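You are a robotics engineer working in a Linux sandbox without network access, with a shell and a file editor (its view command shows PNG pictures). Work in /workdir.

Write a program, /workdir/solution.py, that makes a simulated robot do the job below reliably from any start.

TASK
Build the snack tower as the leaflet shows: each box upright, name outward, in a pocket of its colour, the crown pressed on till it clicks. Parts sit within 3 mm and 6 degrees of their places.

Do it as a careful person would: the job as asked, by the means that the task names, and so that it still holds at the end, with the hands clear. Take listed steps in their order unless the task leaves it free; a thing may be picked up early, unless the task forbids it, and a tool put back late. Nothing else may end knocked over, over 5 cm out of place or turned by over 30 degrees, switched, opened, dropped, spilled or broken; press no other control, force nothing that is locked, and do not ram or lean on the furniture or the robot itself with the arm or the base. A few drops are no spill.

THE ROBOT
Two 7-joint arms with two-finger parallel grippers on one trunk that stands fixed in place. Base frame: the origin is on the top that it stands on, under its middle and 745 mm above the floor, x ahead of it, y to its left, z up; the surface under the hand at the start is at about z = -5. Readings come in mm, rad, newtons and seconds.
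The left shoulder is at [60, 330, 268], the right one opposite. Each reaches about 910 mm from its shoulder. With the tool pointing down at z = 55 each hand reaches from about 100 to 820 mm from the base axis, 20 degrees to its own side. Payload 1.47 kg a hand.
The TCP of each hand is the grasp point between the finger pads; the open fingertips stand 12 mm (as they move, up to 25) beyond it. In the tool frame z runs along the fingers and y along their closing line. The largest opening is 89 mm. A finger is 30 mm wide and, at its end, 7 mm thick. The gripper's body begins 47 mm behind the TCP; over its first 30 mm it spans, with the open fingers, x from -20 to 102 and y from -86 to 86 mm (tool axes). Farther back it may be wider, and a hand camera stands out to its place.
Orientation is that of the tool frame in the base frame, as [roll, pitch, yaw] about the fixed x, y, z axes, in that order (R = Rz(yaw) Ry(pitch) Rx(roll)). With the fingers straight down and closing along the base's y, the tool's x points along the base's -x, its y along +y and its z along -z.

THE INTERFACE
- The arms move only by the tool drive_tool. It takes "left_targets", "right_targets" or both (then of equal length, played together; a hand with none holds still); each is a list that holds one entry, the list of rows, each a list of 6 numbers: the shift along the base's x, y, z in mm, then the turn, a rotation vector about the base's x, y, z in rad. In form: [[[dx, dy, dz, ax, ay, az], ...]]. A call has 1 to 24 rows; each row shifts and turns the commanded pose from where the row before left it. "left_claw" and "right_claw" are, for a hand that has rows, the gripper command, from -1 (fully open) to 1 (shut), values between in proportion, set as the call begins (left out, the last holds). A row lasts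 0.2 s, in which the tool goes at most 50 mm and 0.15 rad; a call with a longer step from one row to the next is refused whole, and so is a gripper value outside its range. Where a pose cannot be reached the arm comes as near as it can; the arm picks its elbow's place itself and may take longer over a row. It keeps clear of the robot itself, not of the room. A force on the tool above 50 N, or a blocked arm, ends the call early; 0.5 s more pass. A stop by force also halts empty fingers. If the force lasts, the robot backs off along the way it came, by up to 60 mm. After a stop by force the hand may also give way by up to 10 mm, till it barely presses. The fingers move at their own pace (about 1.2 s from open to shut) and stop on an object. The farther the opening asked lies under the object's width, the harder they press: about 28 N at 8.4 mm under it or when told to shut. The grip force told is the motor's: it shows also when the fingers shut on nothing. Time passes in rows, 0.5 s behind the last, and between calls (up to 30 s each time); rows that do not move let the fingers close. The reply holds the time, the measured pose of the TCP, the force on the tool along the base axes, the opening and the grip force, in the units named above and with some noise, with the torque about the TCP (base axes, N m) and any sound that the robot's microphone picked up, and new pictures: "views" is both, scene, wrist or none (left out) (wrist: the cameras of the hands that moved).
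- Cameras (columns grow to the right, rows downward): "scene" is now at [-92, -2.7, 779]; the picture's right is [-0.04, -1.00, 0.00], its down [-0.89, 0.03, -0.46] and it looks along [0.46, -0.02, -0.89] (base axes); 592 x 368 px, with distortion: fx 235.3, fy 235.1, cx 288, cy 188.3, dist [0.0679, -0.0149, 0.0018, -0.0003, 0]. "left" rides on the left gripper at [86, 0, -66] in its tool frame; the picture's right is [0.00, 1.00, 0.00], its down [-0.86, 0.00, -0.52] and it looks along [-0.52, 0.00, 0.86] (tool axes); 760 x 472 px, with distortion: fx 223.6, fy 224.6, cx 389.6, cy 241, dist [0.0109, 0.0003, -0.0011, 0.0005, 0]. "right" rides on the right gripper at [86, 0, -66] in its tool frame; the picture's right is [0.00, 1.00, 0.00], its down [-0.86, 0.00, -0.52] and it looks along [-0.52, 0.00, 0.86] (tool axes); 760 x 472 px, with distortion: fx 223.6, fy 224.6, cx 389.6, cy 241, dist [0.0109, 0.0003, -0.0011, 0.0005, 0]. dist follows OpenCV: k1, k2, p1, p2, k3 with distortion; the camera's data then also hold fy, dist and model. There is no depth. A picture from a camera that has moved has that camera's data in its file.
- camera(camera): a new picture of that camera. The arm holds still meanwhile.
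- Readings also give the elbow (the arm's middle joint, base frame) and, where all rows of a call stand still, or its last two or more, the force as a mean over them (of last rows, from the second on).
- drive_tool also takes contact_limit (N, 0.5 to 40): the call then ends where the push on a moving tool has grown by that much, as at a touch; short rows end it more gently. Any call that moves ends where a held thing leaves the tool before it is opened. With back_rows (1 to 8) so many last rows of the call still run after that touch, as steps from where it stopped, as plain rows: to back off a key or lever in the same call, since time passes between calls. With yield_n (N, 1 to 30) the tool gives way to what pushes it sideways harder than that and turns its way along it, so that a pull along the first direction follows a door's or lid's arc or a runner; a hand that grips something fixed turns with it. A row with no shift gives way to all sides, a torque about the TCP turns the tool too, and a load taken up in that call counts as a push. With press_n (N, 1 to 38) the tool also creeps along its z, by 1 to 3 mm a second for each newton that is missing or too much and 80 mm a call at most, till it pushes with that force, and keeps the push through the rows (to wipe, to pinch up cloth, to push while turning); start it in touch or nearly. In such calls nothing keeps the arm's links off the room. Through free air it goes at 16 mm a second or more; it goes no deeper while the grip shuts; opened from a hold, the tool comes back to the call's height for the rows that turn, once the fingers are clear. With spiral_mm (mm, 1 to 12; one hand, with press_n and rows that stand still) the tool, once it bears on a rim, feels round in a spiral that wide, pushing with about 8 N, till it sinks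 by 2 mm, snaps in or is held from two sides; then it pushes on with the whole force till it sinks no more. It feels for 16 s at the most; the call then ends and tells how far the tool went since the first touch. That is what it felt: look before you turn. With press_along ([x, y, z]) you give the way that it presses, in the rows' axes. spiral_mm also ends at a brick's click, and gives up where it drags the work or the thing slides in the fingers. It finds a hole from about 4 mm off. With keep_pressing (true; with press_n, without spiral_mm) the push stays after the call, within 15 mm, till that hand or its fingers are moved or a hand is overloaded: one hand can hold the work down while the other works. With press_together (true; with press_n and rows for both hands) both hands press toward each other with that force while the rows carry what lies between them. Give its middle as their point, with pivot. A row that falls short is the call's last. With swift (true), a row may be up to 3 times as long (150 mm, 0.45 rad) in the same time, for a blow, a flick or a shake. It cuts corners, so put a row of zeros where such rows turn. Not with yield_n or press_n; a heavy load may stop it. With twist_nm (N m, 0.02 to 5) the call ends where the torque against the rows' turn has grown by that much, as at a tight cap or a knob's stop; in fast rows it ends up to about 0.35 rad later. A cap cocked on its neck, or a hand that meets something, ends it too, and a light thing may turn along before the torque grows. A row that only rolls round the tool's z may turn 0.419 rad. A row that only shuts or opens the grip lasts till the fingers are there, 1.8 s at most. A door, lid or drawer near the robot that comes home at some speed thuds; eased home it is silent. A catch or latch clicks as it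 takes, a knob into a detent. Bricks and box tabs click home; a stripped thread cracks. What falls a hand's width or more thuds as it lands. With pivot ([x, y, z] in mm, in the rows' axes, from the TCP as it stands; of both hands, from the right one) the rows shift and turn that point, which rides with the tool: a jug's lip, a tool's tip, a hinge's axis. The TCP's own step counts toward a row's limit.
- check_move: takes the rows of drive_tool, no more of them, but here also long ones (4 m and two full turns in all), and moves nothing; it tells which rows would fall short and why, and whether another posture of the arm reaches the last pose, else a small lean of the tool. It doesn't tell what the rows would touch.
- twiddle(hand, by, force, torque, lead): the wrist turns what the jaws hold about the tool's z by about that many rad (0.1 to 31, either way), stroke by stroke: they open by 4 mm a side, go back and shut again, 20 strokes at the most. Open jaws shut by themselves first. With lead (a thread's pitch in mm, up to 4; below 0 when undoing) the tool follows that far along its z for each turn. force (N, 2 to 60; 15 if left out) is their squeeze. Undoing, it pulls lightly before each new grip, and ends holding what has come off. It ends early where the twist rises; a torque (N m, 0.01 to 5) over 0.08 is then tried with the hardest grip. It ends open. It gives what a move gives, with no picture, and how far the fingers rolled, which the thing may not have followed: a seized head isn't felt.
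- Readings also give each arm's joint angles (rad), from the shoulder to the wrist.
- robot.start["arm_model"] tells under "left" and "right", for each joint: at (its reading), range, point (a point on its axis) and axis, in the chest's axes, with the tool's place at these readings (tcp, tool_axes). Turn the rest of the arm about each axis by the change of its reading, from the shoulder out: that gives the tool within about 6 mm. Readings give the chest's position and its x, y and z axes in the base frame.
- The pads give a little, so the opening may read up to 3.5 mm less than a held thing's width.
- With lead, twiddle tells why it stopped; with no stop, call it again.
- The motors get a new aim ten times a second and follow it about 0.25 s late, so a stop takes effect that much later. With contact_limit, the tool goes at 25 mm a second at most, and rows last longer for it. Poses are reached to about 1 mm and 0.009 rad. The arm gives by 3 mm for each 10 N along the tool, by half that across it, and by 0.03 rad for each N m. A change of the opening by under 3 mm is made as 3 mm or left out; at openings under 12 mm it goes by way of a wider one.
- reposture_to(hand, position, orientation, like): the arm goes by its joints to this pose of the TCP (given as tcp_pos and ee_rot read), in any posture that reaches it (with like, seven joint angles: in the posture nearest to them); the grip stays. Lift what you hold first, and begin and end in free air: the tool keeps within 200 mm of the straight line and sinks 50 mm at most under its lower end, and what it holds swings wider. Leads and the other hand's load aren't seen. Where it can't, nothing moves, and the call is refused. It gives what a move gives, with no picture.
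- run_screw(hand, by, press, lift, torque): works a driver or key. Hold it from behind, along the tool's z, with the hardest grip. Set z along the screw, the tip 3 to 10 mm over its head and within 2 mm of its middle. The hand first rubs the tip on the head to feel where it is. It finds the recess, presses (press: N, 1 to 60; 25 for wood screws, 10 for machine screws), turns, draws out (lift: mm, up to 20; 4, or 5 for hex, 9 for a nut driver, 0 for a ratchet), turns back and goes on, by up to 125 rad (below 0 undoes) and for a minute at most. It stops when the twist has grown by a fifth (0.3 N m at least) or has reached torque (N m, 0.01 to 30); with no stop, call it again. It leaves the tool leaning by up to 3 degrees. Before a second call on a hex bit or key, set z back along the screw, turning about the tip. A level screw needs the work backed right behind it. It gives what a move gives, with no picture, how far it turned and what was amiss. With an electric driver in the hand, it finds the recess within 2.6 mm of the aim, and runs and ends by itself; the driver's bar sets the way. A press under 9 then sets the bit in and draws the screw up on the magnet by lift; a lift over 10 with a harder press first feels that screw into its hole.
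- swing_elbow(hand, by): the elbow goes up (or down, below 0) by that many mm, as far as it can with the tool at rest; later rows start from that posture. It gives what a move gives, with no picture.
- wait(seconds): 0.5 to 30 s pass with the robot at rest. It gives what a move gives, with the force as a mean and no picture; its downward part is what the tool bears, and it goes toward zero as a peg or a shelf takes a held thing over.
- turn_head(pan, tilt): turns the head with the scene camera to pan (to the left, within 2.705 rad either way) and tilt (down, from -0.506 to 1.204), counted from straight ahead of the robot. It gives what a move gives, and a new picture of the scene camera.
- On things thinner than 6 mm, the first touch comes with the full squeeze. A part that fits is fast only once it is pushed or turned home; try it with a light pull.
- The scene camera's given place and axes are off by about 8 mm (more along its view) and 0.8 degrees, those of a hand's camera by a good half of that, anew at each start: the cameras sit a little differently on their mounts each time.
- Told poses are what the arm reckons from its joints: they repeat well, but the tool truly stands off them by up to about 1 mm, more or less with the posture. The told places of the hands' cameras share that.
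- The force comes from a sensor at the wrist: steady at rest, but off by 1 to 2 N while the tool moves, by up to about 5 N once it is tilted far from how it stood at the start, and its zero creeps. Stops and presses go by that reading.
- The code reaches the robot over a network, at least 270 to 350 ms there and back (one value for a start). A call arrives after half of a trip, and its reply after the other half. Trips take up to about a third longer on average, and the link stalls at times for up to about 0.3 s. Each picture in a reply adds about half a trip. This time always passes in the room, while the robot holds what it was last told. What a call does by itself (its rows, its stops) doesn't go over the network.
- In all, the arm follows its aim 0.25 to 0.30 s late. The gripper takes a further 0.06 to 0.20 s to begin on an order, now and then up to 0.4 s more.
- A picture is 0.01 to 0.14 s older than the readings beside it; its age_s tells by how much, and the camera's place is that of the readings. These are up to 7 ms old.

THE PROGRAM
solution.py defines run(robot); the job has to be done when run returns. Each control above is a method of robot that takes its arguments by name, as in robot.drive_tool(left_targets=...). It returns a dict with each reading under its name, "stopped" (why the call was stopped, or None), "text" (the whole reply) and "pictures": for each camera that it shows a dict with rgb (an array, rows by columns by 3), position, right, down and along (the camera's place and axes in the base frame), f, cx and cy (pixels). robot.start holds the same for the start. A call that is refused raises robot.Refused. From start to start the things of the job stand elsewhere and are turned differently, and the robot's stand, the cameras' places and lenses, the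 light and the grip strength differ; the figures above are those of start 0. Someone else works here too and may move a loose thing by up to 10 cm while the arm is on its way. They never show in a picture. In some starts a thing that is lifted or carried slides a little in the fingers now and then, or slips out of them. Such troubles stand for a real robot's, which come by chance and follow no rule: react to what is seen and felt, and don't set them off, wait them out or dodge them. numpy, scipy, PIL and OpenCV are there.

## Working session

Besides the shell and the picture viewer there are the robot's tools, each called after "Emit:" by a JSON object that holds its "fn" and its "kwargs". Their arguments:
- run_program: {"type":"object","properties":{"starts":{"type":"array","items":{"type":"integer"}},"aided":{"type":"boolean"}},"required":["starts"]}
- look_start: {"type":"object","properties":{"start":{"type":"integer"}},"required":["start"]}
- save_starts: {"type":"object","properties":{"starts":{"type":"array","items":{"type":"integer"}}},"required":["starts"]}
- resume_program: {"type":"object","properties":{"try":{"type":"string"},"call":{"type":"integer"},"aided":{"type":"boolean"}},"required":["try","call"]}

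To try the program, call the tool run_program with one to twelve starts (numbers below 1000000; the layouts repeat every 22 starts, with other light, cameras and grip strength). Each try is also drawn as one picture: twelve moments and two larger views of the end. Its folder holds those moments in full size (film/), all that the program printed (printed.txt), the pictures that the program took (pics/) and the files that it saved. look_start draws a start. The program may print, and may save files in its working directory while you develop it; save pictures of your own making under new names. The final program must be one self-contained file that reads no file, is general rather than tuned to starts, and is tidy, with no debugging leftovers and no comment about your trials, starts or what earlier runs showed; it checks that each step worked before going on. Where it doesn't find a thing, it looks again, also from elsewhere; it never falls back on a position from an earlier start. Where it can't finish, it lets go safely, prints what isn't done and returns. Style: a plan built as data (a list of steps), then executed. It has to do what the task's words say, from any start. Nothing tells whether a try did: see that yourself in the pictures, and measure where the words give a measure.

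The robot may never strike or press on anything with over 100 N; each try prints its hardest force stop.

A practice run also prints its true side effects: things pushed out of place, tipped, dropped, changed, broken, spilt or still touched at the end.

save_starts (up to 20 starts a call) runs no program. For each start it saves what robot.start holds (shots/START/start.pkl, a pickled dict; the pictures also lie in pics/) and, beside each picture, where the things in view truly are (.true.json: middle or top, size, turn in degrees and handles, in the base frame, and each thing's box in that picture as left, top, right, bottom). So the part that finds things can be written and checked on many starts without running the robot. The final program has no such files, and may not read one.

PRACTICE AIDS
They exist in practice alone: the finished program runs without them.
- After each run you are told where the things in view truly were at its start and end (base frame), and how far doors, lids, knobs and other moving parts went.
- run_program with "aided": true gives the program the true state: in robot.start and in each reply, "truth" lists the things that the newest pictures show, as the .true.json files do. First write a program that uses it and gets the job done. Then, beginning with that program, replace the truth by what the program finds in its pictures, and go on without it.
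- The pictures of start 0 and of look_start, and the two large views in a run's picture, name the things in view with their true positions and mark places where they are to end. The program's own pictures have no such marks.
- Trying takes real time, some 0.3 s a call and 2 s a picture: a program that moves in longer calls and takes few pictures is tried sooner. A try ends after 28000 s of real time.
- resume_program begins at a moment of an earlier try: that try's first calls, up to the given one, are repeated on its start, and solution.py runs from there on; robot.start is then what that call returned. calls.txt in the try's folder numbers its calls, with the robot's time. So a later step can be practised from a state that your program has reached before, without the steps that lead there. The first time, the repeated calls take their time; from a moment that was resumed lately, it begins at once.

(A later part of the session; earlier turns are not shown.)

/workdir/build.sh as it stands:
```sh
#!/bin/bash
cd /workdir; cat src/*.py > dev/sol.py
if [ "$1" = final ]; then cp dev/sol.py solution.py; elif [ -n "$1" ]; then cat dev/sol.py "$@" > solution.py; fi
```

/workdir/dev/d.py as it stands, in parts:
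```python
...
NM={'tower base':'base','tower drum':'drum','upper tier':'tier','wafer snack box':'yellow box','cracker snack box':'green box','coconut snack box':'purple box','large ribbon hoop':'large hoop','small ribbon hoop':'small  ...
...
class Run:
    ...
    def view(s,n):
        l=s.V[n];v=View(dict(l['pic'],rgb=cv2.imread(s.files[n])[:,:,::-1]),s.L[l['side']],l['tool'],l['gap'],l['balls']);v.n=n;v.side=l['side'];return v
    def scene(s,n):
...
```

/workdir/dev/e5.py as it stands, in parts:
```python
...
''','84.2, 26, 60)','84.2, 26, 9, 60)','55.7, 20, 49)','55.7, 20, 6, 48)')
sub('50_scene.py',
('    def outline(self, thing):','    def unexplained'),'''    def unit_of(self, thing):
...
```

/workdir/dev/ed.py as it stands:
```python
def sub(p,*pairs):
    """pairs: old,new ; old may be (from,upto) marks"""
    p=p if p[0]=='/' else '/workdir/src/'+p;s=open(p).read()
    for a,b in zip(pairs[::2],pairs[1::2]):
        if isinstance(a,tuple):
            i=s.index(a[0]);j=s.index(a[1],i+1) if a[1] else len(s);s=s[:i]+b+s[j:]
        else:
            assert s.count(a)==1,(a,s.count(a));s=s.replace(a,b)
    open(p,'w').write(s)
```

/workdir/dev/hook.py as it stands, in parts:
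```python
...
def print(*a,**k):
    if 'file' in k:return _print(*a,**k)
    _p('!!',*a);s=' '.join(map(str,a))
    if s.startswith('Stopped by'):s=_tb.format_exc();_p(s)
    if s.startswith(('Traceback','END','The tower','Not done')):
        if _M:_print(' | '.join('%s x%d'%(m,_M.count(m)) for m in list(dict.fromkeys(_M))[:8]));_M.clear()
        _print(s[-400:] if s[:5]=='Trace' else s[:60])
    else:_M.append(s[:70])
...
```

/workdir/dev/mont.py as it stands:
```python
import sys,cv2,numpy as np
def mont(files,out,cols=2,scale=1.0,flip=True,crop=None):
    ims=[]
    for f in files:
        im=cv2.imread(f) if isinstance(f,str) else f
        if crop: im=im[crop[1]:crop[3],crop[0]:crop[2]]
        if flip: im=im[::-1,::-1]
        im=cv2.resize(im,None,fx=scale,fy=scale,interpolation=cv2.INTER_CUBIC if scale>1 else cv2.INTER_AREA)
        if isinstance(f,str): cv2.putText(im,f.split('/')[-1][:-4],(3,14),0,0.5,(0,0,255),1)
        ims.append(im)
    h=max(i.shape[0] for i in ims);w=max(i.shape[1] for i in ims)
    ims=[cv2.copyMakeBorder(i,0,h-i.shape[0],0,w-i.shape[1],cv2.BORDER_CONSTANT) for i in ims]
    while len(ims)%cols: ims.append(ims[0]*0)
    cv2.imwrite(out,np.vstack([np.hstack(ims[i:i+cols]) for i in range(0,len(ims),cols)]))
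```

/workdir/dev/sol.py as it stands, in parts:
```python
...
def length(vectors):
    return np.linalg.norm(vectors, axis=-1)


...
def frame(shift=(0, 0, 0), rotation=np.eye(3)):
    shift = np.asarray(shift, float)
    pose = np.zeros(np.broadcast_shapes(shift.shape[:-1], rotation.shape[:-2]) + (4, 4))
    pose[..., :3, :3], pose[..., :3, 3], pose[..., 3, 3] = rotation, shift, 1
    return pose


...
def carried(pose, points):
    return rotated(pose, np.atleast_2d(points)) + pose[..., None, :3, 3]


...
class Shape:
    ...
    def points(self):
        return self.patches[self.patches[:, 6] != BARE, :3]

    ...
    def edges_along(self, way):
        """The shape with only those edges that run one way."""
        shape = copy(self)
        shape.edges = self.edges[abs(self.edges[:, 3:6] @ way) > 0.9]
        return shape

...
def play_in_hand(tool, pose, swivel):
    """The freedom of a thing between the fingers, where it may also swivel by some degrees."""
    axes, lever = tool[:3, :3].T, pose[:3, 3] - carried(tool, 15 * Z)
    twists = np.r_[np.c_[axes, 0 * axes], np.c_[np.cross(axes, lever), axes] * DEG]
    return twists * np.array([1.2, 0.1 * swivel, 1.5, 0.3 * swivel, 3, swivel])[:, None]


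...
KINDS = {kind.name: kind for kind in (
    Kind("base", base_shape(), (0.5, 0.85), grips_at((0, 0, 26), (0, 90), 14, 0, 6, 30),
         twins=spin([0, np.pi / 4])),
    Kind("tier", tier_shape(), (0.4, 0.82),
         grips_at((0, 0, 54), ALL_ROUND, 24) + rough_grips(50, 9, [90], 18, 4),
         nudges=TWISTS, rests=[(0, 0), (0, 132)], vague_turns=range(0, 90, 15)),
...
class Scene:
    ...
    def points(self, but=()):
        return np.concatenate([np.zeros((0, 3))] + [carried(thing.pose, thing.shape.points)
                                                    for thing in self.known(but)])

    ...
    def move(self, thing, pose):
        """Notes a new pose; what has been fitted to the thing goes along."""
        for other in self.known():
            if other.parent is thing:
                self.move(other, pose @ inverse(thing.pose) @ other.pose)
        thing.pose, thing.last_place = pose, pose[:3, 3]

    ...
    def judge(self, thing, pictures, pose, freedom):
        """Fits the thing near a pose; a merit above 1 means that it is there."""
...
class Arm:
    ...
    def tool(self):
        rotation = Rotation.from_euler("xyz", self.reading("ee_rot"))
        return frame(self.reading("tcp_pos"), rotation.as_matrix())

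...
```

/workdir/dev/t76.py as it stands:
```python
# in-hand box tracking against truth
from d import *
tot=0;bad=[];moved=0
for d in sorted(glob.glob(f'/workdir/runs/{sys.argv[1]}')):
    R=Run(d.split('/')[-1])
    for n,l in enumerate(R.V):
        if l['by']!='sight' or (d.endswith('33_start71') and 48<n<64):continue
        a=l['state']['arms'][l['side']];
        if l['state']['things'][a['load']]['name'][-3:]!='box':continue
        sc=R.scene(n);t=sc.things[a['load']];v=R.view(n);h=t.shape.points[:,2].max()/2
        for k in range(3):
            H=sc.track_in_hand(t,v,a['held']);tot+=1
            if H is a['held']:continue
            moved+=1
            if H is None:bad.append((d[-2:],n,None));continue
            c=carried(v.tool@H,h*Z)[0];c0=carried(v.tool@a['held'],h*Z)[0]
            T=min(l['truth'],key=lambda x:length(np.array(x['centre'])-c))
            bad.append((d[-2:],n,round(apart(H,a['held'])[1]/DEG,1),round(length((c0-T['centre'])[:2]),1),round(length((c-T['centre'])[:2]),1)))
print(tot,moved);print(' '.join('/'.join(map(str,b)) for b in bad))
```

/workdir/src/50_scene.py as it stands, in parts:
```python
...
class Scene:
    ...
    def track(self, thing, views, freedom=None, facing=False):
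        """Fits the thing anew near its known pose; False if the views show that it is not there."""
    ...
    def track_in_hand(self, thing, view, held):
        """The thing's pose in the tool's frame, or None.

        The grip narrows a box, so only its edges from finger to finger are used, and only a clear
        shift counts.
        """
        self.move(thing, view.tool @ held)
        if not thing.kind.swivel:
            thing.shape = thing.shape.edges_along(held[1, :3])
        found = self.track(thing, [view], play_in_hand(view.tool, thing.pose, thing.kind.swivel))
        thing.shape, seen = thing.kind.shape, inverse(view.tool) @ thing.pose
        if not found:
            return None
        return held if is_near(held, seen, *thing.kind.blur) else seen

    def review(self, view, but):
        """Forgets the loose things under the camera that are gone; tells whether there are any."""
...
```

```bash
cd /workdir/dev && export OMP_NUM_THREADS=1 && time python3 t76.py '03[46]_*' 2>&1 | tail -20; cat ../src/40_kinds.py
```

```text
2166 218
08/103/2.1/6.7/5.8 08/103/2.1/6.7/5.8 08/103/2.1/6.7/5.8 78/33/2.1/2.5/0.4 78/33/2.1/2.5/0.4 78/33/2.1/2.5/0.4 78/104/2.5/0.7/1.0 78/104/9.5/0.7/2.3 78/104/9.5/0.7/2.3 78/117/10.9/3.6/6.7 78/118/11.9/3.2/7.5 78/119/8.8/4.5/0.8 78/119/8.7/4.5/0.8 78/119/9.7/4.5/2.0 79/29/0.5/0.2/0.2 79/29/0.5/0.2/0.2 79/29/0.3/0.2/0.4 79/43/0.7/0.7/0.6 79/43/0.7/0.7/0.6 79/43/0.7/0.7/0.6 80/48/0.1/0.2/1.0 80/48/0.2/0.2/0.8 80/48/0.2/0.2/0.8 80/63/1.7/0.1/1.7 80/63/1.7/0.1/1.7 80/63/1.7/0.1/1.7 80/64/1.1/2.5/0.2 80/64/1.1/2.5/0.2 80/64/1.1/2.5/0.2 80/69/2.3/1.2/2.9 80/69/2.3/1.2/2.9 80/69/2.3/1.2/2.9 83/44/1.9/0.9/0.9 83/44/1.9/0.9/0.9 83/44/1.9/0.9/0.9 83/95/1.9/0.7/1.3 83/95/1.9/0.7/1.3 83/95/1.9/0.7/1.3 84/59/1.8/0.4/1.4 84/59/1.8/0.4/1.4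 84/59/1.8/0.4/1.4 84/60/0.9/2.0/0.3 84/60/0.9/2.0/0.3 84/60/0.9/2.0/0.3 84/112/1.1/0.5/0.8 84/112/1.1/0.5/0.8 84/112/1.1/0.5/0.8 85/30/1.8/0.5/2.6 85/30/1.8/0.5/2.6 85/30/1.8/0.5/2.6 85/31/0.4/0.7/0.4 85/31/0.4/0.7/0.4 85/31/0.4/0.7/0.4 85/35/1.1/0.8/1.3 85/55/1.3/1.5/0.6 85/55/1.3/1.5/0.6 85/55/1.3/1.5/0.6 85/73/0.5/0.5/2.3 85/73/0.5/0.5/2.3 85/74/1.0/2.2/0.5 85/74/1.0/2.2/0.5 85/74/1.0/2.2/0.5 85/75/1.0/2.4/1.0 85/75/1.0/2.4/1.0 85/75/1.0/2.4/1.0 85/76/1.2/1.9/0.3 85/76/1.2/1.9/0.3 85/76/1.2/1.9/0.3 85/77/1.1/1.8/0.2 85/77/1.1/1.8/0.2 85/77/1.1/1.8/0.2 85/78/1.2/2.2/0.1 85/78/1.2/2.2/0.1 85/78/1.2/2.2/0.1 85/79/1.1/2.3/0.5 85/79/1.1/2.3/0.5 85/79/1.1/2.3/0.5 85/83/0.1/0.6/1.7 85/83/0.1/0.6/1.7 85/83/0.1/0.6/1.7 86/106/2.1/6.0/5.9 86/106/2.1/6.0/5.9 86/106/2.1/6.0/5.9 87/29/0.2/0.9/1.6 87/29/0.2/0.9/1.6 87/29/0.2/0.9/1.6 87/34/0.0/1.4/0.3 87/34/0.0/1.4/0.3 87/34/0.0/1.4/0.3 95/31/1.0/1.3/0.5 95/31/1.0/1.3/0.5 95/31/1.0/1.3/0.5 95/53/2.3/0.8/0.8 95/53/2.3/0.8/0.8 95/53/2.3/0.8/0.8 95/60/1.7/0.9/0.6 95/60/1.7/0.9/0.6 95/61/1.7/1.4/0.5 95/61/1.7/1.4/0.5 95/61/1.7/1.4/0.5 95/62/1.8/1.0/0.5 95/62/1.8/1.0/0.5 95/62/1.8/1.0/0.5 01/45/0.7/1.3/2.6 01/45/2.3/1.3/3.7 01/45/0.7/1.3/2.6 01/103/0.6/0.7/0.5 01/103/0.6/0.7/0.5 01/103/0.6/0.7/0.5 02/34/0.8/1.4/1.3 02/34/0.8/1.4/1.3 02/34/0.8/1.4/1.3 02/101/1.4/2.0/5.1 02/101/1.4/2.0/5.1 02/101/1.4/2.0/5.1 02/102/13.6/6.0/4.3 02/102/7.2/6.0/0.5 02/102/20.2/6.0/12.6 02/103/30.7/5.6/15.2 02/103/5.5/5.6/3.2 02/103/6.5/5.6/1.6 02/104/15.9/5.6/5.1 02/104/7.2/5.6/1.0 02/104/6.7/5.6/1.5 02/105/14.2/5.4/4.6 02/105/7.5/5.4/0.4 02/105/7.0/5.4/1.0 02/120/0.2/1.6/1.1 02/120/0.2/1.6/1.1 02/120/0.2/1.6/1.1 02/121/1.7/1.2/2.6 02/122/1.7/0.7/2.7 03/87/1.1/0.5/1.8 03/87/1.1/0.5/1.8 03/87/1.1/0.5/1.8 03/88/1.5/2.3/1.3 03/88/1.5/2.3/1.3 03/88/1.5/2.3/1.3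 05/38/0.4/0.7/0.7 05/38/0.4/0.7/0.7 05/38/0.4/0.7/0.7 06/39/0.0/0.9/1.2 06/39/0.0/0.9/1.2 06/39/0.0/0.9/1.2 06/58/2.1/0.4/0.2 06/58/2.1/0.4/0.2 06/58/2.1/0.4/0.2 06/59/2.1/0.2/0.1 06/59/2.1/0.2/0.1 06/59/2.1/0.2/0.1 07/55/3.7/0.8/3.0 07/55/3.8/0.8/3.0 07/58/1.8/3.3/0.9 07/58/1.8/3.3/0.9 07/58/1.8/3.3/0.9 10/34/1.2/0.3/1.8 10/34/1.2/0.3/1.8 10/34/1.2/0.3/1.8 10/63/1.1/0.5/2.3 10/63/0.1/0.5/0.4 10/63/0.1/0.5/0.4 10/69/1.6/0.7/2.6 10/69/1.6/0.7/2.6 10/69/1.6/0.7/2.6 10/70/0.7/1.3/1.3 10/70/0.7/1.3/1.3 10/70/0.7/1.3/1.3 10/111/1.3/0.4/0.5 10/111/1.3/0.4/0.5 10/111/1.3/0.4/0.5 11/58/0.6/2.6/1.4 11/58/0.6/2.6/1.4 11/58/0.6/2.6/1.4 11/59/2.3/2.3/2.3 11/59/2.3/2.3/2.3 11/59/2.3/2.3/2.3 11/61/0.6/2.8/1.3 11/61/0.6/2.8/1.3 11/61/0.6/2.8/1.3 11/65/0.6/2.6/1.4 11/65/2.3/2.6/2.6 11/65/0.6/2.6/1.4 11/66/1.6/3.0/3.4 11/66/1.6/3.0/3.4 11/66/1.6/3.0/3.4 11/67/2.6/2.2/1.9 11/67/2.6/2.2/1.9 11/67/2.6/2.2/1.9 11/68/2.0/0.8/0.8 11/68/2.0/0.8/0.8 11/68/2.0/0.8/0.8 11/128/0.1/0.5/1.0 11/128/0.1/0.5/1.0 11/128/0.1/0.5/1.0 11/133/0.1/0.3/0.1 11/133/0.1/0.3/0.1 11/133/0.1/0.3/0.1 12/38/0.6/0.3/0.2 12/38/0.6/0.3/0.2 12/38/0.6/0.3/0.2 12/43/0.7/0.4/0.5 12/43/0.7/0.4/0.5 12/43/0.7/0.4/0.5 12/44/0.6/1.1/0.6 12/44/0.6/1.1/0.6 12/44/0.6/1.1/0.6 12/65/0.9/0.7/0.6 12/65/2.3/0.7/3.6 12/65/0.9/0.7/0.6 12/66/0.8/3.6/1.8 12/66/0.8/3.6/1.8 12/66/0.8/3.6/1.8 12/92/1.2/1.1/1.5 12/92/1.2/1.1/1.5 12/92/1.2/1.1/1.5 79/106/0.5/0.3/0.2 79/106/0.5/0.3/0.2 79/106/0.5/0.3/0.2


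# ---------------------------------------------------------------- the parts and how to hold them

# slack: the further opening that a grip needs.  A rough grip turns or dents the part, so it
# serves to move it on the table but not to seat it.  dip: how far the fingertips feel on for
# the table before they close.
Grip = namedtuple("Grip", "tool width cost slack is_rough dip", defaults=(0, False, 0))
ALL_ROUND = range(0, 180, 15)
SHIFTS = [(x, y, 0) for x, y in (
    (0, 0), (0, 0), (0, 1.3), (0, -1.3), (1.3, 0), (-1.3, 0), (1.5, 1.5), (-1.5, -1.5), (1.5, -1.5),
    (-1.5, 1.5), (0, 2.7), (0, -2.7), (2.7, 0), (-2.7, 0))]
TWISTS = [(0, 0, degrees) for degrees in (0, 0, 7, -7)]


def grips_at(centre, headings, width, cost=0.0, depth=11, most=180):
    """Grips whose fingertips reach so deep past a point of a part, tilted up to so many degrees.

    At heading 0 the fingers close along the part's y.
    """
    tilts = [tilt for tilt in range(-165, 181, 15) if abs(tilt) <= most]
    return [Grip(frame(centre, turn(2, heading) @ turn(1, tilt) @ turn(2, flip) @ DOWN)
                 @ frame((depth - tip_reach(width)) * Z), width, cost)
            for heading, tilt, flip in lattice(headings, tilts, (0, 180)) * DEG]


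def box_grips(height):
    grips = []
    for level, extra in ((height - 15, 0), (height / 2, 3), (20, 5)):
        for aside in (0, -1, 1, -1.7, 1.7):
            grips += grips_at((12 * aside, 0, level), [0], 18, extra + 3 * abs(aside))
            grips += grips_at((0, 5 * aside, level), [90], 42, extra + 1 + abs(aside))
    grips += [Grip(frame((aside, 0, height / 2), turn(0, 90 * DEG)) @ grip.tool, height, 8, 0, True)
              for aside in (0, -12, 12) for grip in grips_at((0, 0, 0), [0], height, depth=5)]
    return grips + [grip._replace(slack=0.5 * abs(skew), is_rough=True)
                    for end, skew in product((-15, 15), (-45, -33, -20, 20, 33, 45))
                    for grip in grips_at((end, 0, height - 15), [skew], 18, 4 + 0.3 * abs(skew))]


def bow_grips(radius, bow, is_rough=False):
    """By the bow of a hoop, best with the camera over the ring."""
    grips = (grips_at((0, -radius - 14, bow), [90], 2 * bow, 0, 0.27 * bow, 0)
             + grips_at((0, -radius - 14, 1.15 * bow), [90], 2 * bow, 3, 6, 45))
    return [grip._replace(cost=grip.cost + 6 * (grip.tool[1, 0] < 0), is_rough=is_rough)
            for grip in grips]


def band_grips(radius, depth, cost):
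    return [grip for heading in range(45, 316, 30)
            for grip in grips_at(turn(2, heading * DEG) @ (0, 1.3 - radius, BAND_HEIGHT - 3),
                                 [heading], 4, cost, depth - 3, 30)]


def rough_grips(radius, height, slants, width, slack):
    """All round a part, with the line between the fingers slanted towards its axis."""
    return [Grip(spin(heading) @ frame((0, -radius, height), turn(0, slant)) @ grip.tool,
                 width, 8, slack, True)
            for heading, slant in lattice(range(0, 360, 30), slants) * DEG
            for grip in grips_at((0, 0, 0), [0], width, depth=5)]


def stick_grips():
    """By a corner of the fingertips, which can pinch the stick of a topper that lies flat."""
    return [Grip(frame(33 * Z, turn(0, side * tilt * DEG) @ turn(2, heading * DEG) @ DOWN)
                 @ frame((corner, 0, 1 - tip_reach(4))), 4, 10, dip=2)
            for side, tilt, heading, corner
            in product((-1, 1), (35, 42, 60, 90, 120), (-90, 90), (-12.2, 12.2))]


class Kind:
    """A kind of part.

    usual: how well its colours and its edges match in a good sighting.
    squeeze: by how much the fingers are told to close past its width.
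    handles: grips that can be had while it is in its seat.
    sinks: how far the hand lowers it from where it could first touch.
    slides: how far it then slides down by itself, where the fingers cannot follow.
    nudges: the shifts and turns (x, y, degrees) with which it is tried in its seat.
    swivel: by how many degrees it may turn about the fingers; 0 if they square it up.
    blur: the shift in the hand (mm, degrees) that cannot be told from the dent of the grip.
    play: by how much its pose may be off when it is looked at again.
    rests: the ways (axis, degrees) in which it can stand or lie on the table.
    twins: the turns that leave its outline, but not its colours, as they are.
    plain_radius: within this radius, its colours are the same for all twins.
    vague_turns: turns about its axis that only its edges tell apart.
    vague_headings: such turns about the vertical, when it lies.
    """

    def __init__(self, name, shape, usual, grips=(), handles=(), squeeze=9, sinks=17, slides=0,
                 nudges=SHIFTS, swivel=1.5, count=1, blur=(0, 0), play=loose(2, 4, 1.2),
                 rests=((0, 0),), twins=(np.eye(4),), plain_radius=0, vague_turns=(0,),
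                 vague_headings=(0,)):
        self.name, self.shape, self.count, self.grips, self.blur = name, shape, count, grips, blur
        (self.usual_quality, self.usual_support), self.handles, self.slides = usual, handles, slides
        self.squeeze, self.sinks, self.swivel, self.play = squeeze, sinks, swivel, play
        self.vague_turns = spin(np.radians(vague_turns))
        self.vague_headings = spin(np.radians(vague_headings))
        self.nudges, self.twins = nudges, np.array(twins)
        self.telling_patches = shape.patches[length(shape.patches[:, :2]) >= plain_radius]
        self.plain_part = Shape()
        self.plain_part.rounds = [solid for solid in shape.rounds if solid[0] < plain_radius]
        self.rests = [shape.resting(turn(axis, degrees * DEG)) for axis, degrees in rests]


def box_kind(name, colour, height, quality):
    return Kind(name, box_shape(colour, height), (quality, 0.75), box_grips(height), squeeze=5,
                swivel=0, count=4, rests=[(0, 0), (0, 90), (0, -90), (1, 90), (1, -90), (0, 180)],
                blur=(1.6, 1.5), twins=spin([0, np.pi]), vague_turns=(0, -30, -15, 15, 30))


def hoop_kind(name, radius, bow, grips, **traits):
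    return Kind(name, hoop_shape(radius, bow), (0.75, 0.8), grips, bow_grips(radius, bow),
                play=loose(2, 0, 1.2), twins=spin(np.arange(360) * DEG),
                plain_radius=radius + 1, **traits)


SIGN_GRIPS = grips_at((0, -0.6, 69), [0], 5, most=90)
KINDS = {kind.name: kind for kind in (
    Kind("base", base_shape(), (0.5, 0.85), grips_at((0, 0, 26), (0, 90), 14, 0, 6, 30),
         twins=spin([0, np.pi / 4])),
    Kind("tier", tier_shape(), (0.4, 0.82),
         grips_at((0, 0, 54), ALL_ROUND, 24) + rough_grips(50, 9, [90], 18, 4),
         nudges=TWISTS, rests=[(0, 0), (0, 132)], vague_turns=range(0, 90, 15)),
    hoop_kind("large hoop", 84.2, 26, bow_grips(84.2, 26) + band_grips(84.2, 11, 8), sinks=60),
    hoop_kind("small hoop", 55.7, 20, bow_grips(55.7, 20, is_rough=True) + band_grips(55.7, 7, 0),
              squeeze=6, sinks=8, slides=40),
    Kind("drum", drum_shape(), (0.85, 0.78),
         grips_at((0, 0, 60), ALL_ROUND, 56) + rough_grips(0, 22, [0], 56, 0),
         nudges=TWISTS, rests=[(0, 0), (0, 90)], vague_turns=range(0, 90, 15),
         vague_headings=(0, 180)),
    box_kind("yellow box", YELLOW, 75, 0.8),
    box_kind("green box", GREEN, 75, 0.7),
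    box_kind("purple box", LILAC, 62, 0.7),
    Kind("crown", crown_shape(), (0.9, 0.8),
         grips_at((0, 0, 18), ALL_ROUND, 38) + rough_grips(0, 15, (0, 30, 60, 90), 30, 12),
         sinks=11, rests=[(0, 0), (0, 90), (0, 180)], vague_headings=range(0, 360, 20)),
    Kind("holder", holder_shape(), (0.8, 0.8)),
    Kind("topper", topper_shape(), (0.8, 0.7), SIGN_GRIPS + stick_grips(), SIGN_GRIPS,
         play=loose(1, 4, 0.5, 1.5), rests=[(0, 90), (0, -90)], twins=spin([0, np.pi])))}
real	1m15.313s
user	1m12.010s
sys	0m3.288s
```

```bash
cd /workdir/dev && export OMP_NUM_THREADS=1 && cat d.py | head -60; cat > t81.py <<'E'
# real slides in hand: truth centre against held
from d import *
n_all=0
for d in sorted(glob.glob('/workdir/runs/03[346]_*')+glob.glob('/workdir/runs/028_*')):
    R=Run(d.split('/')[-1]);prev=None
    for n,l in enumerate(R.V):
        first=prev!='sight';prev=l['by']
        if l['by']!='sight' or not first:continue
        a=l['state']['arms'][l['side']];name=l['state']['things'][a['load']]['name']
        if name[-3:]!='box':continue
        v=R.view(n);h=KINDS[name].shape.points[:,2].max()/2
        c0=carried(v.tool@a['held'],h*Z)[0]
        T=min(l['truth'],key=lambda x:length(np.array(x['centre'])-c0));n_all+=1
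        e=np.array(T['centre'])-c0
        if length(e)>3:print(d[-12:],n,name,e.round(1),'tool',(v.tool[:3,:3].T@e).round(1),{k:T[k] for k in T if k not in('centre','box','name','size')})
print(n_all)
E
python3 t81.py
```

```text
import pickle,time,sys
from sol import *
from mont import mont
np.set_printoptions(suppress=True,precision=2,linewidth=170)
def toolof(r,s): return frame(r[s+'_tcp_pos'],Rotation.from_euler('xyz',r[s+'_ee_rot']).as_matrix())
def views_of(log,lenses):
    V=[]
    for l in log:
        s=l.get('side','left')
        if s+'_tcp_pos' in l.get('reply',{}): t,g=toolof(l['reply'],s),l['reply'][s+'_finger_gap']
        elif 'pos' in l: t,g=frame(l['pos'],Rotation.from_euler('xyz',l['rot']).as_matrix()),l.get('gap',89)
        else: t,g=frame(l['pic']['position'],np.array([l['pic'][k] for k in ('right','down','along')]).T)@inverse(frame((86.7,.2,-65.8),np.array([[0,1,0],[-.857,0,-.515],[-.515,0,.857]]).T)),89
        balls=TRUNK_BALLS
        if s+'_tcp_pos' in l.get('reply',{}):
            for a in SIDES:
                T,b=arm_at(a,np.array(l['reply'][a+'_joint angles']));balls=np.r_[balls,b[:8]] if a==s else np.r_[balls,b,carried_balls(T,hand_balls(89)[-14:])]
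        v=View(l['pic'],lenses[s],t,g,balls);v.side=s;V.append(v)
    return V
def truepose(t):
    T=frame([*t['centre'][:2],t['foot_top_z'][0]],turn(2,t['yaw']*DEG))
    return T@frame((0,6.2,0)) if 'hoop' in t['name'] else T
def overlay(v,shape,pose,bodies=[],S=400,r=None,text=''):
    e=EdgeSearch(v,shape,pose,2,bodies)
    uv=v.project(carried(pose,shape.edges[:,:3]))[0].clip(0,v.size);ctr=(uv.max(0)+uv.min(0))/2;r=r or (uv.max(0)-uv.min(0)).max()/2+10;k=S/(2*r)
    M=np.array([[-k,0,S/2+k*ctr[0]],[0,-k,S/2+k*ctr[1]]])
    im=cv2.warpAffine(v.rgb[:,:,::-1].copy(),M,(S,S),flags=cv2.INTER_CUBIC)
    if e.count:
        pl,w=e.nearest(np.zeros(e.count),.8)
        for q,ww in zip(e.pixels@M[:,:2].T+M[:,2],w): cv2.circle(im,(int(round(q[0])),int(round(q[1]))),1,(255,255,0) if ww>.4 else (0,0,255),-1)
    cv2.putText(im,text,(3,14),0,.5,(0,0,255),1)
    return im
def xyzw(T): return np.r_[T[:3,3],np.degrees(np.arctan2(T[1,0],T[0,0])),np.degrees(np.arccos(np.clip(T[2,2],-1,1)))].round(1)
def lens0():
    L={'left':Lens(),'right':Lens()};c=pickle.load(open('c0.pkl','rb'))[2];L['left'].shift(np.r_[c[:3],c[3:]/100]);return L
def ortho(v,o,ex,ey,w,h,k,step=10):
    U,W=np.meshgrid((np.arange(int(w*k))-w*k/2)/k,(h*k-np.arange(int(h*k)))/k)
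    P=np.array(o)+U[...,None]*np.array(ex)+W[...,None]*np.array(ey)
    im=cv2.remap(v.rgb[:,:,::-1].copy(),v.project(P)[0].astype(np.float32),None,cv2.INTER_CUBIC);ov=im.copy()
    if step:
        for z in range(0,int(h),step): cv2.line(ov,(0,int((h-z)*k)),(im.shape[1],int((h-z)*k)),(255,255,0),1)
        for x in range(-int(w/2)//step*step,int(w/2)+1,step): cv2.line(ov,(int((x+w/2)*k),0),(int((x+w/2)*k),im.shape[0]),(255,255,0) if x else (0,0,255),1)
    return cv2.addWeighted(im,.65,ov,.35,0)
PAL=np.array([(0,0,0),(200,200,200),(255,128,0),(0,255,255),(0,160,0),(255,150,180),(160,0,120),(150,150,255),(120,0,255),(0,100,180),(255,255,255)],np.uint8)
def load(n):
    log=pickle.load(open(f'surv/{n}.pkl','rb'));L={'left':Lens(),'right':Lens()};V=views_of(log,L);E,P,names=pickle.load(open('cal.pkl','rb'))[n]
    for s in L:L[s].shift(E[s]);L[s].balance([v for v in V if v.side==s])
    return log,L,V,P,names
NM={'tower base':'base','tower drum':'drum','upper tier':'tier','wafer snack box':'yellow box','cracker snack box':'green box','coconut snack box':'purple box','large ribbon hoop':'large hoop','small ribbon hoop':'small hoop'}
def mapof(sc,k=.42,text=''):
    im=np.full((int(1100*k),int(1800*k),3),255,np.uint8);px=lambda P:np.c_[(1000-P[:,1])*k,(900-P[:,0])*k].astype(int)
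    C=sc.clutter.data;C=C[np.argsort(C[:,2])];col=cv2.applyColorMap((C[:,2]/450*255).clip(0,255).astype(np.uint8)[:,None],cv2.COLORMAP_JET)[:,0]
    for p,c in zip(px(C),col):cv2.circle(im,tuple(map(int,p)),1,tuple(map(int,c)),-1)
    for p in px(TRUNK.data[::5]):cv2.circle(im,tuple(map(int,p)),0,(0,0,0),-1)
    for t in sc.known():
        for p,c in zip(px(carried(t.pose,t.shape.patches[:,:3])),t.shape.patches[:,6].astype(int)):
            if c<10:cv2.circle(im,tuple(map(int,p)),0,tuple(int(x*.85) for x in PAL[c]),-1)
    cv2.putText(im,text,(5,25),0,.8,(0,0,0),2);im[-1]=0;im[:,-1]=0
    return im

def scene_of(n):
/028_start34 191 green box [ 1.3  0.8 -5.7] tool [0.2 0.8 5.8] {'yaw': 90.0, 'tilt': 0, 'foot_top_z': [106.0, 181.0]}
/028_start42 101 purple box [-6.3 -2.5 -0.8] tool [ 0.4 -4.9  4.7] {'yaw': 155.0, 'tilt': 0, 'foot_top_z': [108.0, 171.0]}
/033_start67 55 green box [-0.4 -0.  -3.3] tool [0.3 0.3 3.3] {'yaw': 46.0, 'tilt': 0, 'foot_top_z': [116.0, 191.0]}
/033_start67 65 green box [-0.3 -0.4 -5.2] tool [-0.1 -0.5  5.2] {'yaw': -45.0, 'tilt': 0, 'foot_top_z': [116.0, 191.0]}
/033_start68 63 green box [ 0.7  1.3 -4. ] tool [-0.4 -0.   4.3] {'yaw': -117.0, 'tilt': 1, 'foot_top_z': [117.0, 193.0]}
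/033_start68 91 purple box [-0.2  0.5 -3. ] tool [-0.  -0.6  3. ] {'yaw': 109.0, 'tilt': 0, 'foot_top_z': [203.0, 265.0]}
/033_start74 52 green box [ 1.   0.5 -5.7] tool [-1.1 -0.2  5.7] {'yaw': 33.0, 'tilt': 0, 'foot_top_z': [116.0, 191.0]}
/033_start74 109 purple box [ 1.1  0.  -4.9] tool [-2.3  0.3  4.5] {'yaw': 76.0, 'tilt': 0, 'foot_top_z': [200.0, 262.0]}
/033_start77 44 yellow box [ 0.2 -1.  -5.1] tool [ 1.  -0.1  5.1] {'yaw': -170.0, 'tilt': 1, 'foot_top_z': [117.0, 192.0]}
/033_start77 91 purple box [ 0.7 -0.  -3.2] tool [-0.7 -0.1  3.2] {'yaw': -80.0, 'tilt': 0, 'foot_top_z': [201.0, 263.0]}
/033_start77 96 purple box [-0.7 -0.5 -5.1] tool [-0.8  0.3  5.1] {'yaw': 100.0, 'tilt': 0, 'foot_top_z': [200.0, 263.0]}
034_start108 103 purple box [-2.6  6.2  1.3] tool [-4.   5.   2.3] {'yaw': 66.0, 'tilt': 1, 'foot_top_z': [110.0, 172.0]}
/034_start78 104 purple box [-0.5 -0.4 -9.2] tool [-0.5  0.4  9.2] {'yaw': 92.0, 'tilt': 1, 'foot_top_z': [201.0, 264.0]}
/034_start79 29 yellow box [ 0.2 -0.  -3.4] tool [-0.   0.2  3.4] {'yaw': -92.0, 'tilt': 0, 'foot_top_z': [126.0, 202.0]}
/034_start80 63 green box [-0.  -0.1 -5.4] tool [ 0.1 -0.1  5.4] {'yaw': 36.0, 'tilt': 0, 'foot_top_z': [119.0, 194.0]}
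/034_start84 59 green box [ 0.4 -0.1 -4.3] tool [0.3 0.3 4.3] {'yaw': 30.0, 'tilt': 0, 'foot_top_z': [126.0, 201.0]}
/034_start84 112 purple box [ 0.5 -0.1 -4.8] tool [-0.1 -0.5  4.8] {'yaw': -15.0, 'tilt': 1, 'foot_top_z': [204.0, 267.0]}
/034_start86 105 purple box [-4.4 -4.1 -0.6] tool [-1.2  5.5  2. ] {'yaw': 155.0, 'tilt': 0, 'foot_top_z': [112.0, 174.0]}
/034_start87 29 yellow box [ 0.2  0.9 -5.5] tool [-0.9 -0.2  5.5] {'yaw': -83.0, 'tilt': 0, 'foot_top_z': [123.0, 198.0]}
036_start101 45 yellow box [-0.5 -1.2 -8.4] tool [-1.2 -0.4  8.4] {'yaw': 177.0, 'tilt': 0, 'foot_top_z': [112.0, 187.0]}
036_start102 101 purple box [ 0.3  1.9 -9.2] tool [ 2.  -0.   9.2] {'yaw': 170.0, 'tilt': 6, 'foot_top_z': [194.0, 258.0]}
036_start102 120 purple box [-0.4  1.5 -3.6] tool [-0.4  0.6  3.9] {'yaw': -8.0, 'tilt': 0, 'foot_top_z': [201.0, 263.0]}
036_start103 87 purple box [ 0.3  0.5 -3.9] tool [-0.3  0.4  3.9] {'yaw': -79.0, 'tilt': 0, 'foot_top_z': [199.0, 261.0]}
036_start105 38 yellow box [ 0.5  0.4 -4. ] tool [-0.6  0.3  4. ] {'yaw': 16.0, 'tilt': 0, 'foot_top_z': [118.0, 193.0]}
036_start106 39 yellow box [ 0.9  0.1 -3.8] tool [-0.9  0.3  3.8] {'yaw': -15.0, 'tilt': 1, 'foot_top_z': [118.0, 193.0]}
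036_start110 34 yellow box [ 0.2 -0.2 -5.2] tool [-0.2  0.2  5.2] {'yaw': -77.0, 'tilt': 0, 'foot_top_z': [123.0, 198.0]}
036_start110 63 green box [ 0.  -0.5 -4. ] tool [-0.4  0.3  4. ] {'yaw': 58.0, 'tilt': 0, 'foot_top_z': [126.0, 201.0]}
036_start111 128 purple box [ 0.1 -0.5 -3. ] tool [-0.9 -0.5  2.8] {'yaw': -90.0, 'tilt': 1, 'foot_top_z': [208.0, 271.0]}
036_start112 38 yellow box [-0.1 -0.2 -5.4] tool [-0.2  0.2  5.4] {'yaw': -162.0, 'tilt': 1, 'foot_top_z': [120.0, 196.0]}
036_start112 43 yellow box [ 0.4  0.1 -3.1] tool [0.  0.4 3.1] {'yaw': -72.0, 'tilt': 0, 'foot_top_z': [123.0, 198.0]}
036_start112 65 green box [-0.1  0.7 -4.9] tool [-0.6  0.4  4.9] {'yaw': 63.0, 'tilt': 1, 'foot_top_z': [121.0, 196.0]}
036_start112 92 purple box [ 0.3  1.1 -4.7] tool [-0.6  0.9  4.7] {'yaw': -72.0, 'tilt': 0, 'foot_top_z': [205.0, 267.0]}
599
```

```bash
cd /workdir/dev && export OMP_NUM_THREADS=1 && cat > t82.py <<'E'
# merits of starts shifted down
from d import *
rows=[]
for d in sorted(glob.glob('/workdir/runs/03[346]_*')):
    R=Run(d.split('/')[-1]);prev=None
    for n,l in enumerate(R.V):
        first=prev!='sight';prev=l['by']
        if l['by']!='sight' or not first:continue
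        a=l['state']['arms'][l['side']];name=l['state']['things'][a['load']]['name']
        sc=R.scene(n);t=sc.things[a['load']];v=R.view(n);held=a['held'];P=v.tool@held
        h=t.shape.points[:,2].max()/2
        c0=carried(P,h*Z)[0]
        T=min(l['truth'],key=lambda x:length(np.array(x['centre'])-c0)) if l['truth'] else None
        dz=P[2,3]-T['foot_top_z'][0] if T and NM.get(T['name'].rstrip(' 0123456789'),'')==name and length(np.array(T['centre'])-c0)<20 else np.nan
        if not t.kind.swivel:t.shape=t.shape.edges_along(held[1,:3])
        out=[]
        for s in (0,7):
            Q=frame(-s*Z)@P;sc.move(t,Q)
            f=sc.judge(t,[(v,v.labels)],Q,play_in_hand(v.tool,Q,t.kind.swivel))
            out+= [P[2,3]-f.pose[2,3],f.quality,f.support,f.merit]
        rows.append((d[-12:],n,name,dz,np.array(out)))
pickle.dump(rows,open('/tmp/t82.pkl','wb'))
for r in rows:
    if r[4][7]>r[4][3]+0.03 and abs(r[4][0]-r[4][4])>1 or r[3]>3 and abs(r[4][0]-r[3])>2:print(*r[:3],round(r[3],1),r[4])
print(len(rows),sum(np.isfinite(r[3]) for r in rows))
E
time python3 t82.py
```

```text
/033_start72 101 purple box -0.4 [0.59 1.39 1.25 2.03 4.71 1.4  1.29 2.07]
/033_start72 136 topper nan [0.13 0.04 1.28 1.31 5.99 0.1  1.3  1.36]
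/033_start73 77 large hoop nan [ 3.95  0.29  0.34  0.51 22.75  0.62  0.53  0.9 ]
/033_start74 109 purple box 5.0 [1.14 1.02 1.09 1.7  7.49 1.07 1.08 1.72]
/034_start78 80 large hoop 10.8 [5.5  0.55 1.07 1.4  5.39 0.63 1.07 1.44]
/034_start78 104 purple box 9.3 [-3.7   0.35  0.77  0.98  7.99  1.07  1.17  1.81]
/034_start84 59 green box 3.9 [2.97 1.31 1.26 2.04 4.42 1.37 1.31 2.09]
/034_start85 50 yellow box 21.1 [0.16 1.15 1.26 1.95 4.92 1.08 0.8  1.44]
/034_start87 34 yellow box 1.0 [0.29 1.18 1.24 1.95 1.83 1.22 1.27 2.01]
/034_start87 48 yellow box 9.0 [-0.16  1.1   1.08  1.74  1.51  0.93  0.94  1.5 ]
036_start101 45 yellow box 8.0 [-1.53  0.78  0.67  1.14  8.3   1.15  1.1   1.79]
036_start102 101 purple box 10.3 [-2.39  0.26  0.95  1.11  8.78  1.09  1.18  1.83]
036_start103 73 large hoop 12.3 [6.83 0.5  1.02 1.31 6.73 0.53 0.99 1.3 ]
036_start106 81 large hoop 12.1 [6.72 1.28 1.02 1.79 6.42 1.32 0.9  1.68]
036_start110 34 yellow box 5.8 [4.57 1.17 1.27 1.97 6.22 1.23 1.33 2.07]
036_start110 63 green box 3.6 [2.54 1.21 1.09 1.82 4.27 1.3  1.14 1.92]
036_start110 74 green box 1.3 [0.87 1.   0.99 1.59 3.6  1.26 0.99 1.75]
036_start111 48 yellow box 8.1 [0.92 1.15 1.19 1.88 1.42 1.19 1.18 1.89]
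667 561
real	1m3.860s
user	1m1.640s
sys	0m2.127s
```

```bash
cd /workdir/dev && export OMP_NUM_THREADS=1 && python3 - <<'E'
from ed import sub
sub('50_scene.py','''        """The thing's pose in the tool's frame, or None.
''','''        """The thing's pose in the tool's frame, or None; it may have slid down in the fingers.
''','''        self.move(thing, view.tool @ held)
        if not thing.kind.swivel:
            thing.shape = thing.shape.edges_along(held[1, :3])
        found = self.track(thing, [view], play_in_hand(view.tool, thing.pose, thing.kind.swivel))
''','''        self.move(thing, view.tool @ held)
        if not thing.kind.swivel:
            thing.shape = thing.shape.edges_along(held[1, :3])
        play = play_in_hand(view.tool, thing.pose, thing.kind.swivel)
        firm, slid = (self.judge(thing, [(view, view.labels)], frame(-sunk * Z) @ thing.pose, play)
                      for sunk in (0, 7))
        if slid.merit > max(firm.merit + 0.3, 1.3):
            self.move(thing, slid.pose)
        found = self.track(thing, [view], play)
''')
E
cd .. && ./build.sh && cd dev && python3 t76.py '03[46]_*' 2>&1 | tr ' ' '\n' | grep -E '^(78|01/45|02/10|2[0-9]{3}$)' | tr '\n' ' '; cd ..; ./build.sh dev/hook.py
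```

```text
2166 78/32/1.7/0.2/2.1 78/32/1.7/0.2/2.1 78/33/2.1/2.5/0.4 78/33/2.1/2.5/0.4 78/33/2.1/2.5/0.4 78/104/0.1/0.7/1.1 78/104/1.8/0.7/0.4 78/104/0.1/0.7/1.1 78/105/7.7/3.7/0.5 78/105/7.7/3.7/0.5 78/105/7.6/3.7/0.5 78/106/7.7/3.4/0.5 78/106/7.7/3.4/0.5 78/106/7.7/3.4/0.5 78/107/7.7/3.7/0.1 78/107/7.7/3.7/0.1 78/107/7.7/3.7/0.1 78/108/7.7/3.4/1.0 78/108/7.7/3.4/1.0 78/108/9.5/3.4/0.9 78/109/7.1/3.9/0.5 78/109/9.3/3.9/1.2 78/109/9.3/3.9/1.2 78/110/7.7/4.2/0.5 78/110/7.7/4.2/0.5 78/110/7.7/4.2/0.5 78/111/9.5/3.8/1.2 78/111/9.5/3.8/1.2 78/111/9.5/3.8/1.2 78/112/9.5/4.1/1.7 78/112/9.5/4.1/1.6 78/112/9.5/4.1/1.7 78/113/7.7/4.1/0.4 78/113/9.5/4.1/1.5 78/113/7.7/4.1/0.4 78/114/9.4/5.0/0.6 78/114/9.5/5.0/0.8 78/114/9.4/5.0/0.6 78/115/9.6/3.6/0.8 78/115/9.6/3.6/0.8 78/115/9.6/3.6/0.8 78/116/9.5/3.9/1.2 78/116/9.5/3.9/1.2 78/116/9.5/3.9/1.2 78/117/9.5/3.6/0.8 78/117/9.5/3.6/0.8 78/117/9.5/3.6/0.8 78/118/9.4/3.2/0.7 78/118/9.4/3.2/0.7 78/118/9.4/3.2/0.7 78/119/9.1/4.5/1.2 78/119/9.1/4.5/1.2 78/119/9.1/4.5/1.2 01/45/0.7/1.3/2.6 01/45/0.3/1.3/1.9 01/45/0.3/1.3/1.9 02/101/6.3/2.0/0.4 02/101/6.3/2.0/0.4 02/101/6.3/2.0/0.4 02/102/7.4/6.0/1.0 02/102/5.7/6.0/3.6 02/103/6.9/5.6/1.4 02/103/7.9/5.6/0.6 02/103/19.1/5.6/5.1 02/104/33.3/5.6/9.1 02/104/7.8/5.6/0.2 02/105/7.1/5.4/0.6 02/105/7.2/5.4/0.7 02/105/7.1/5.4/0.8 
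```

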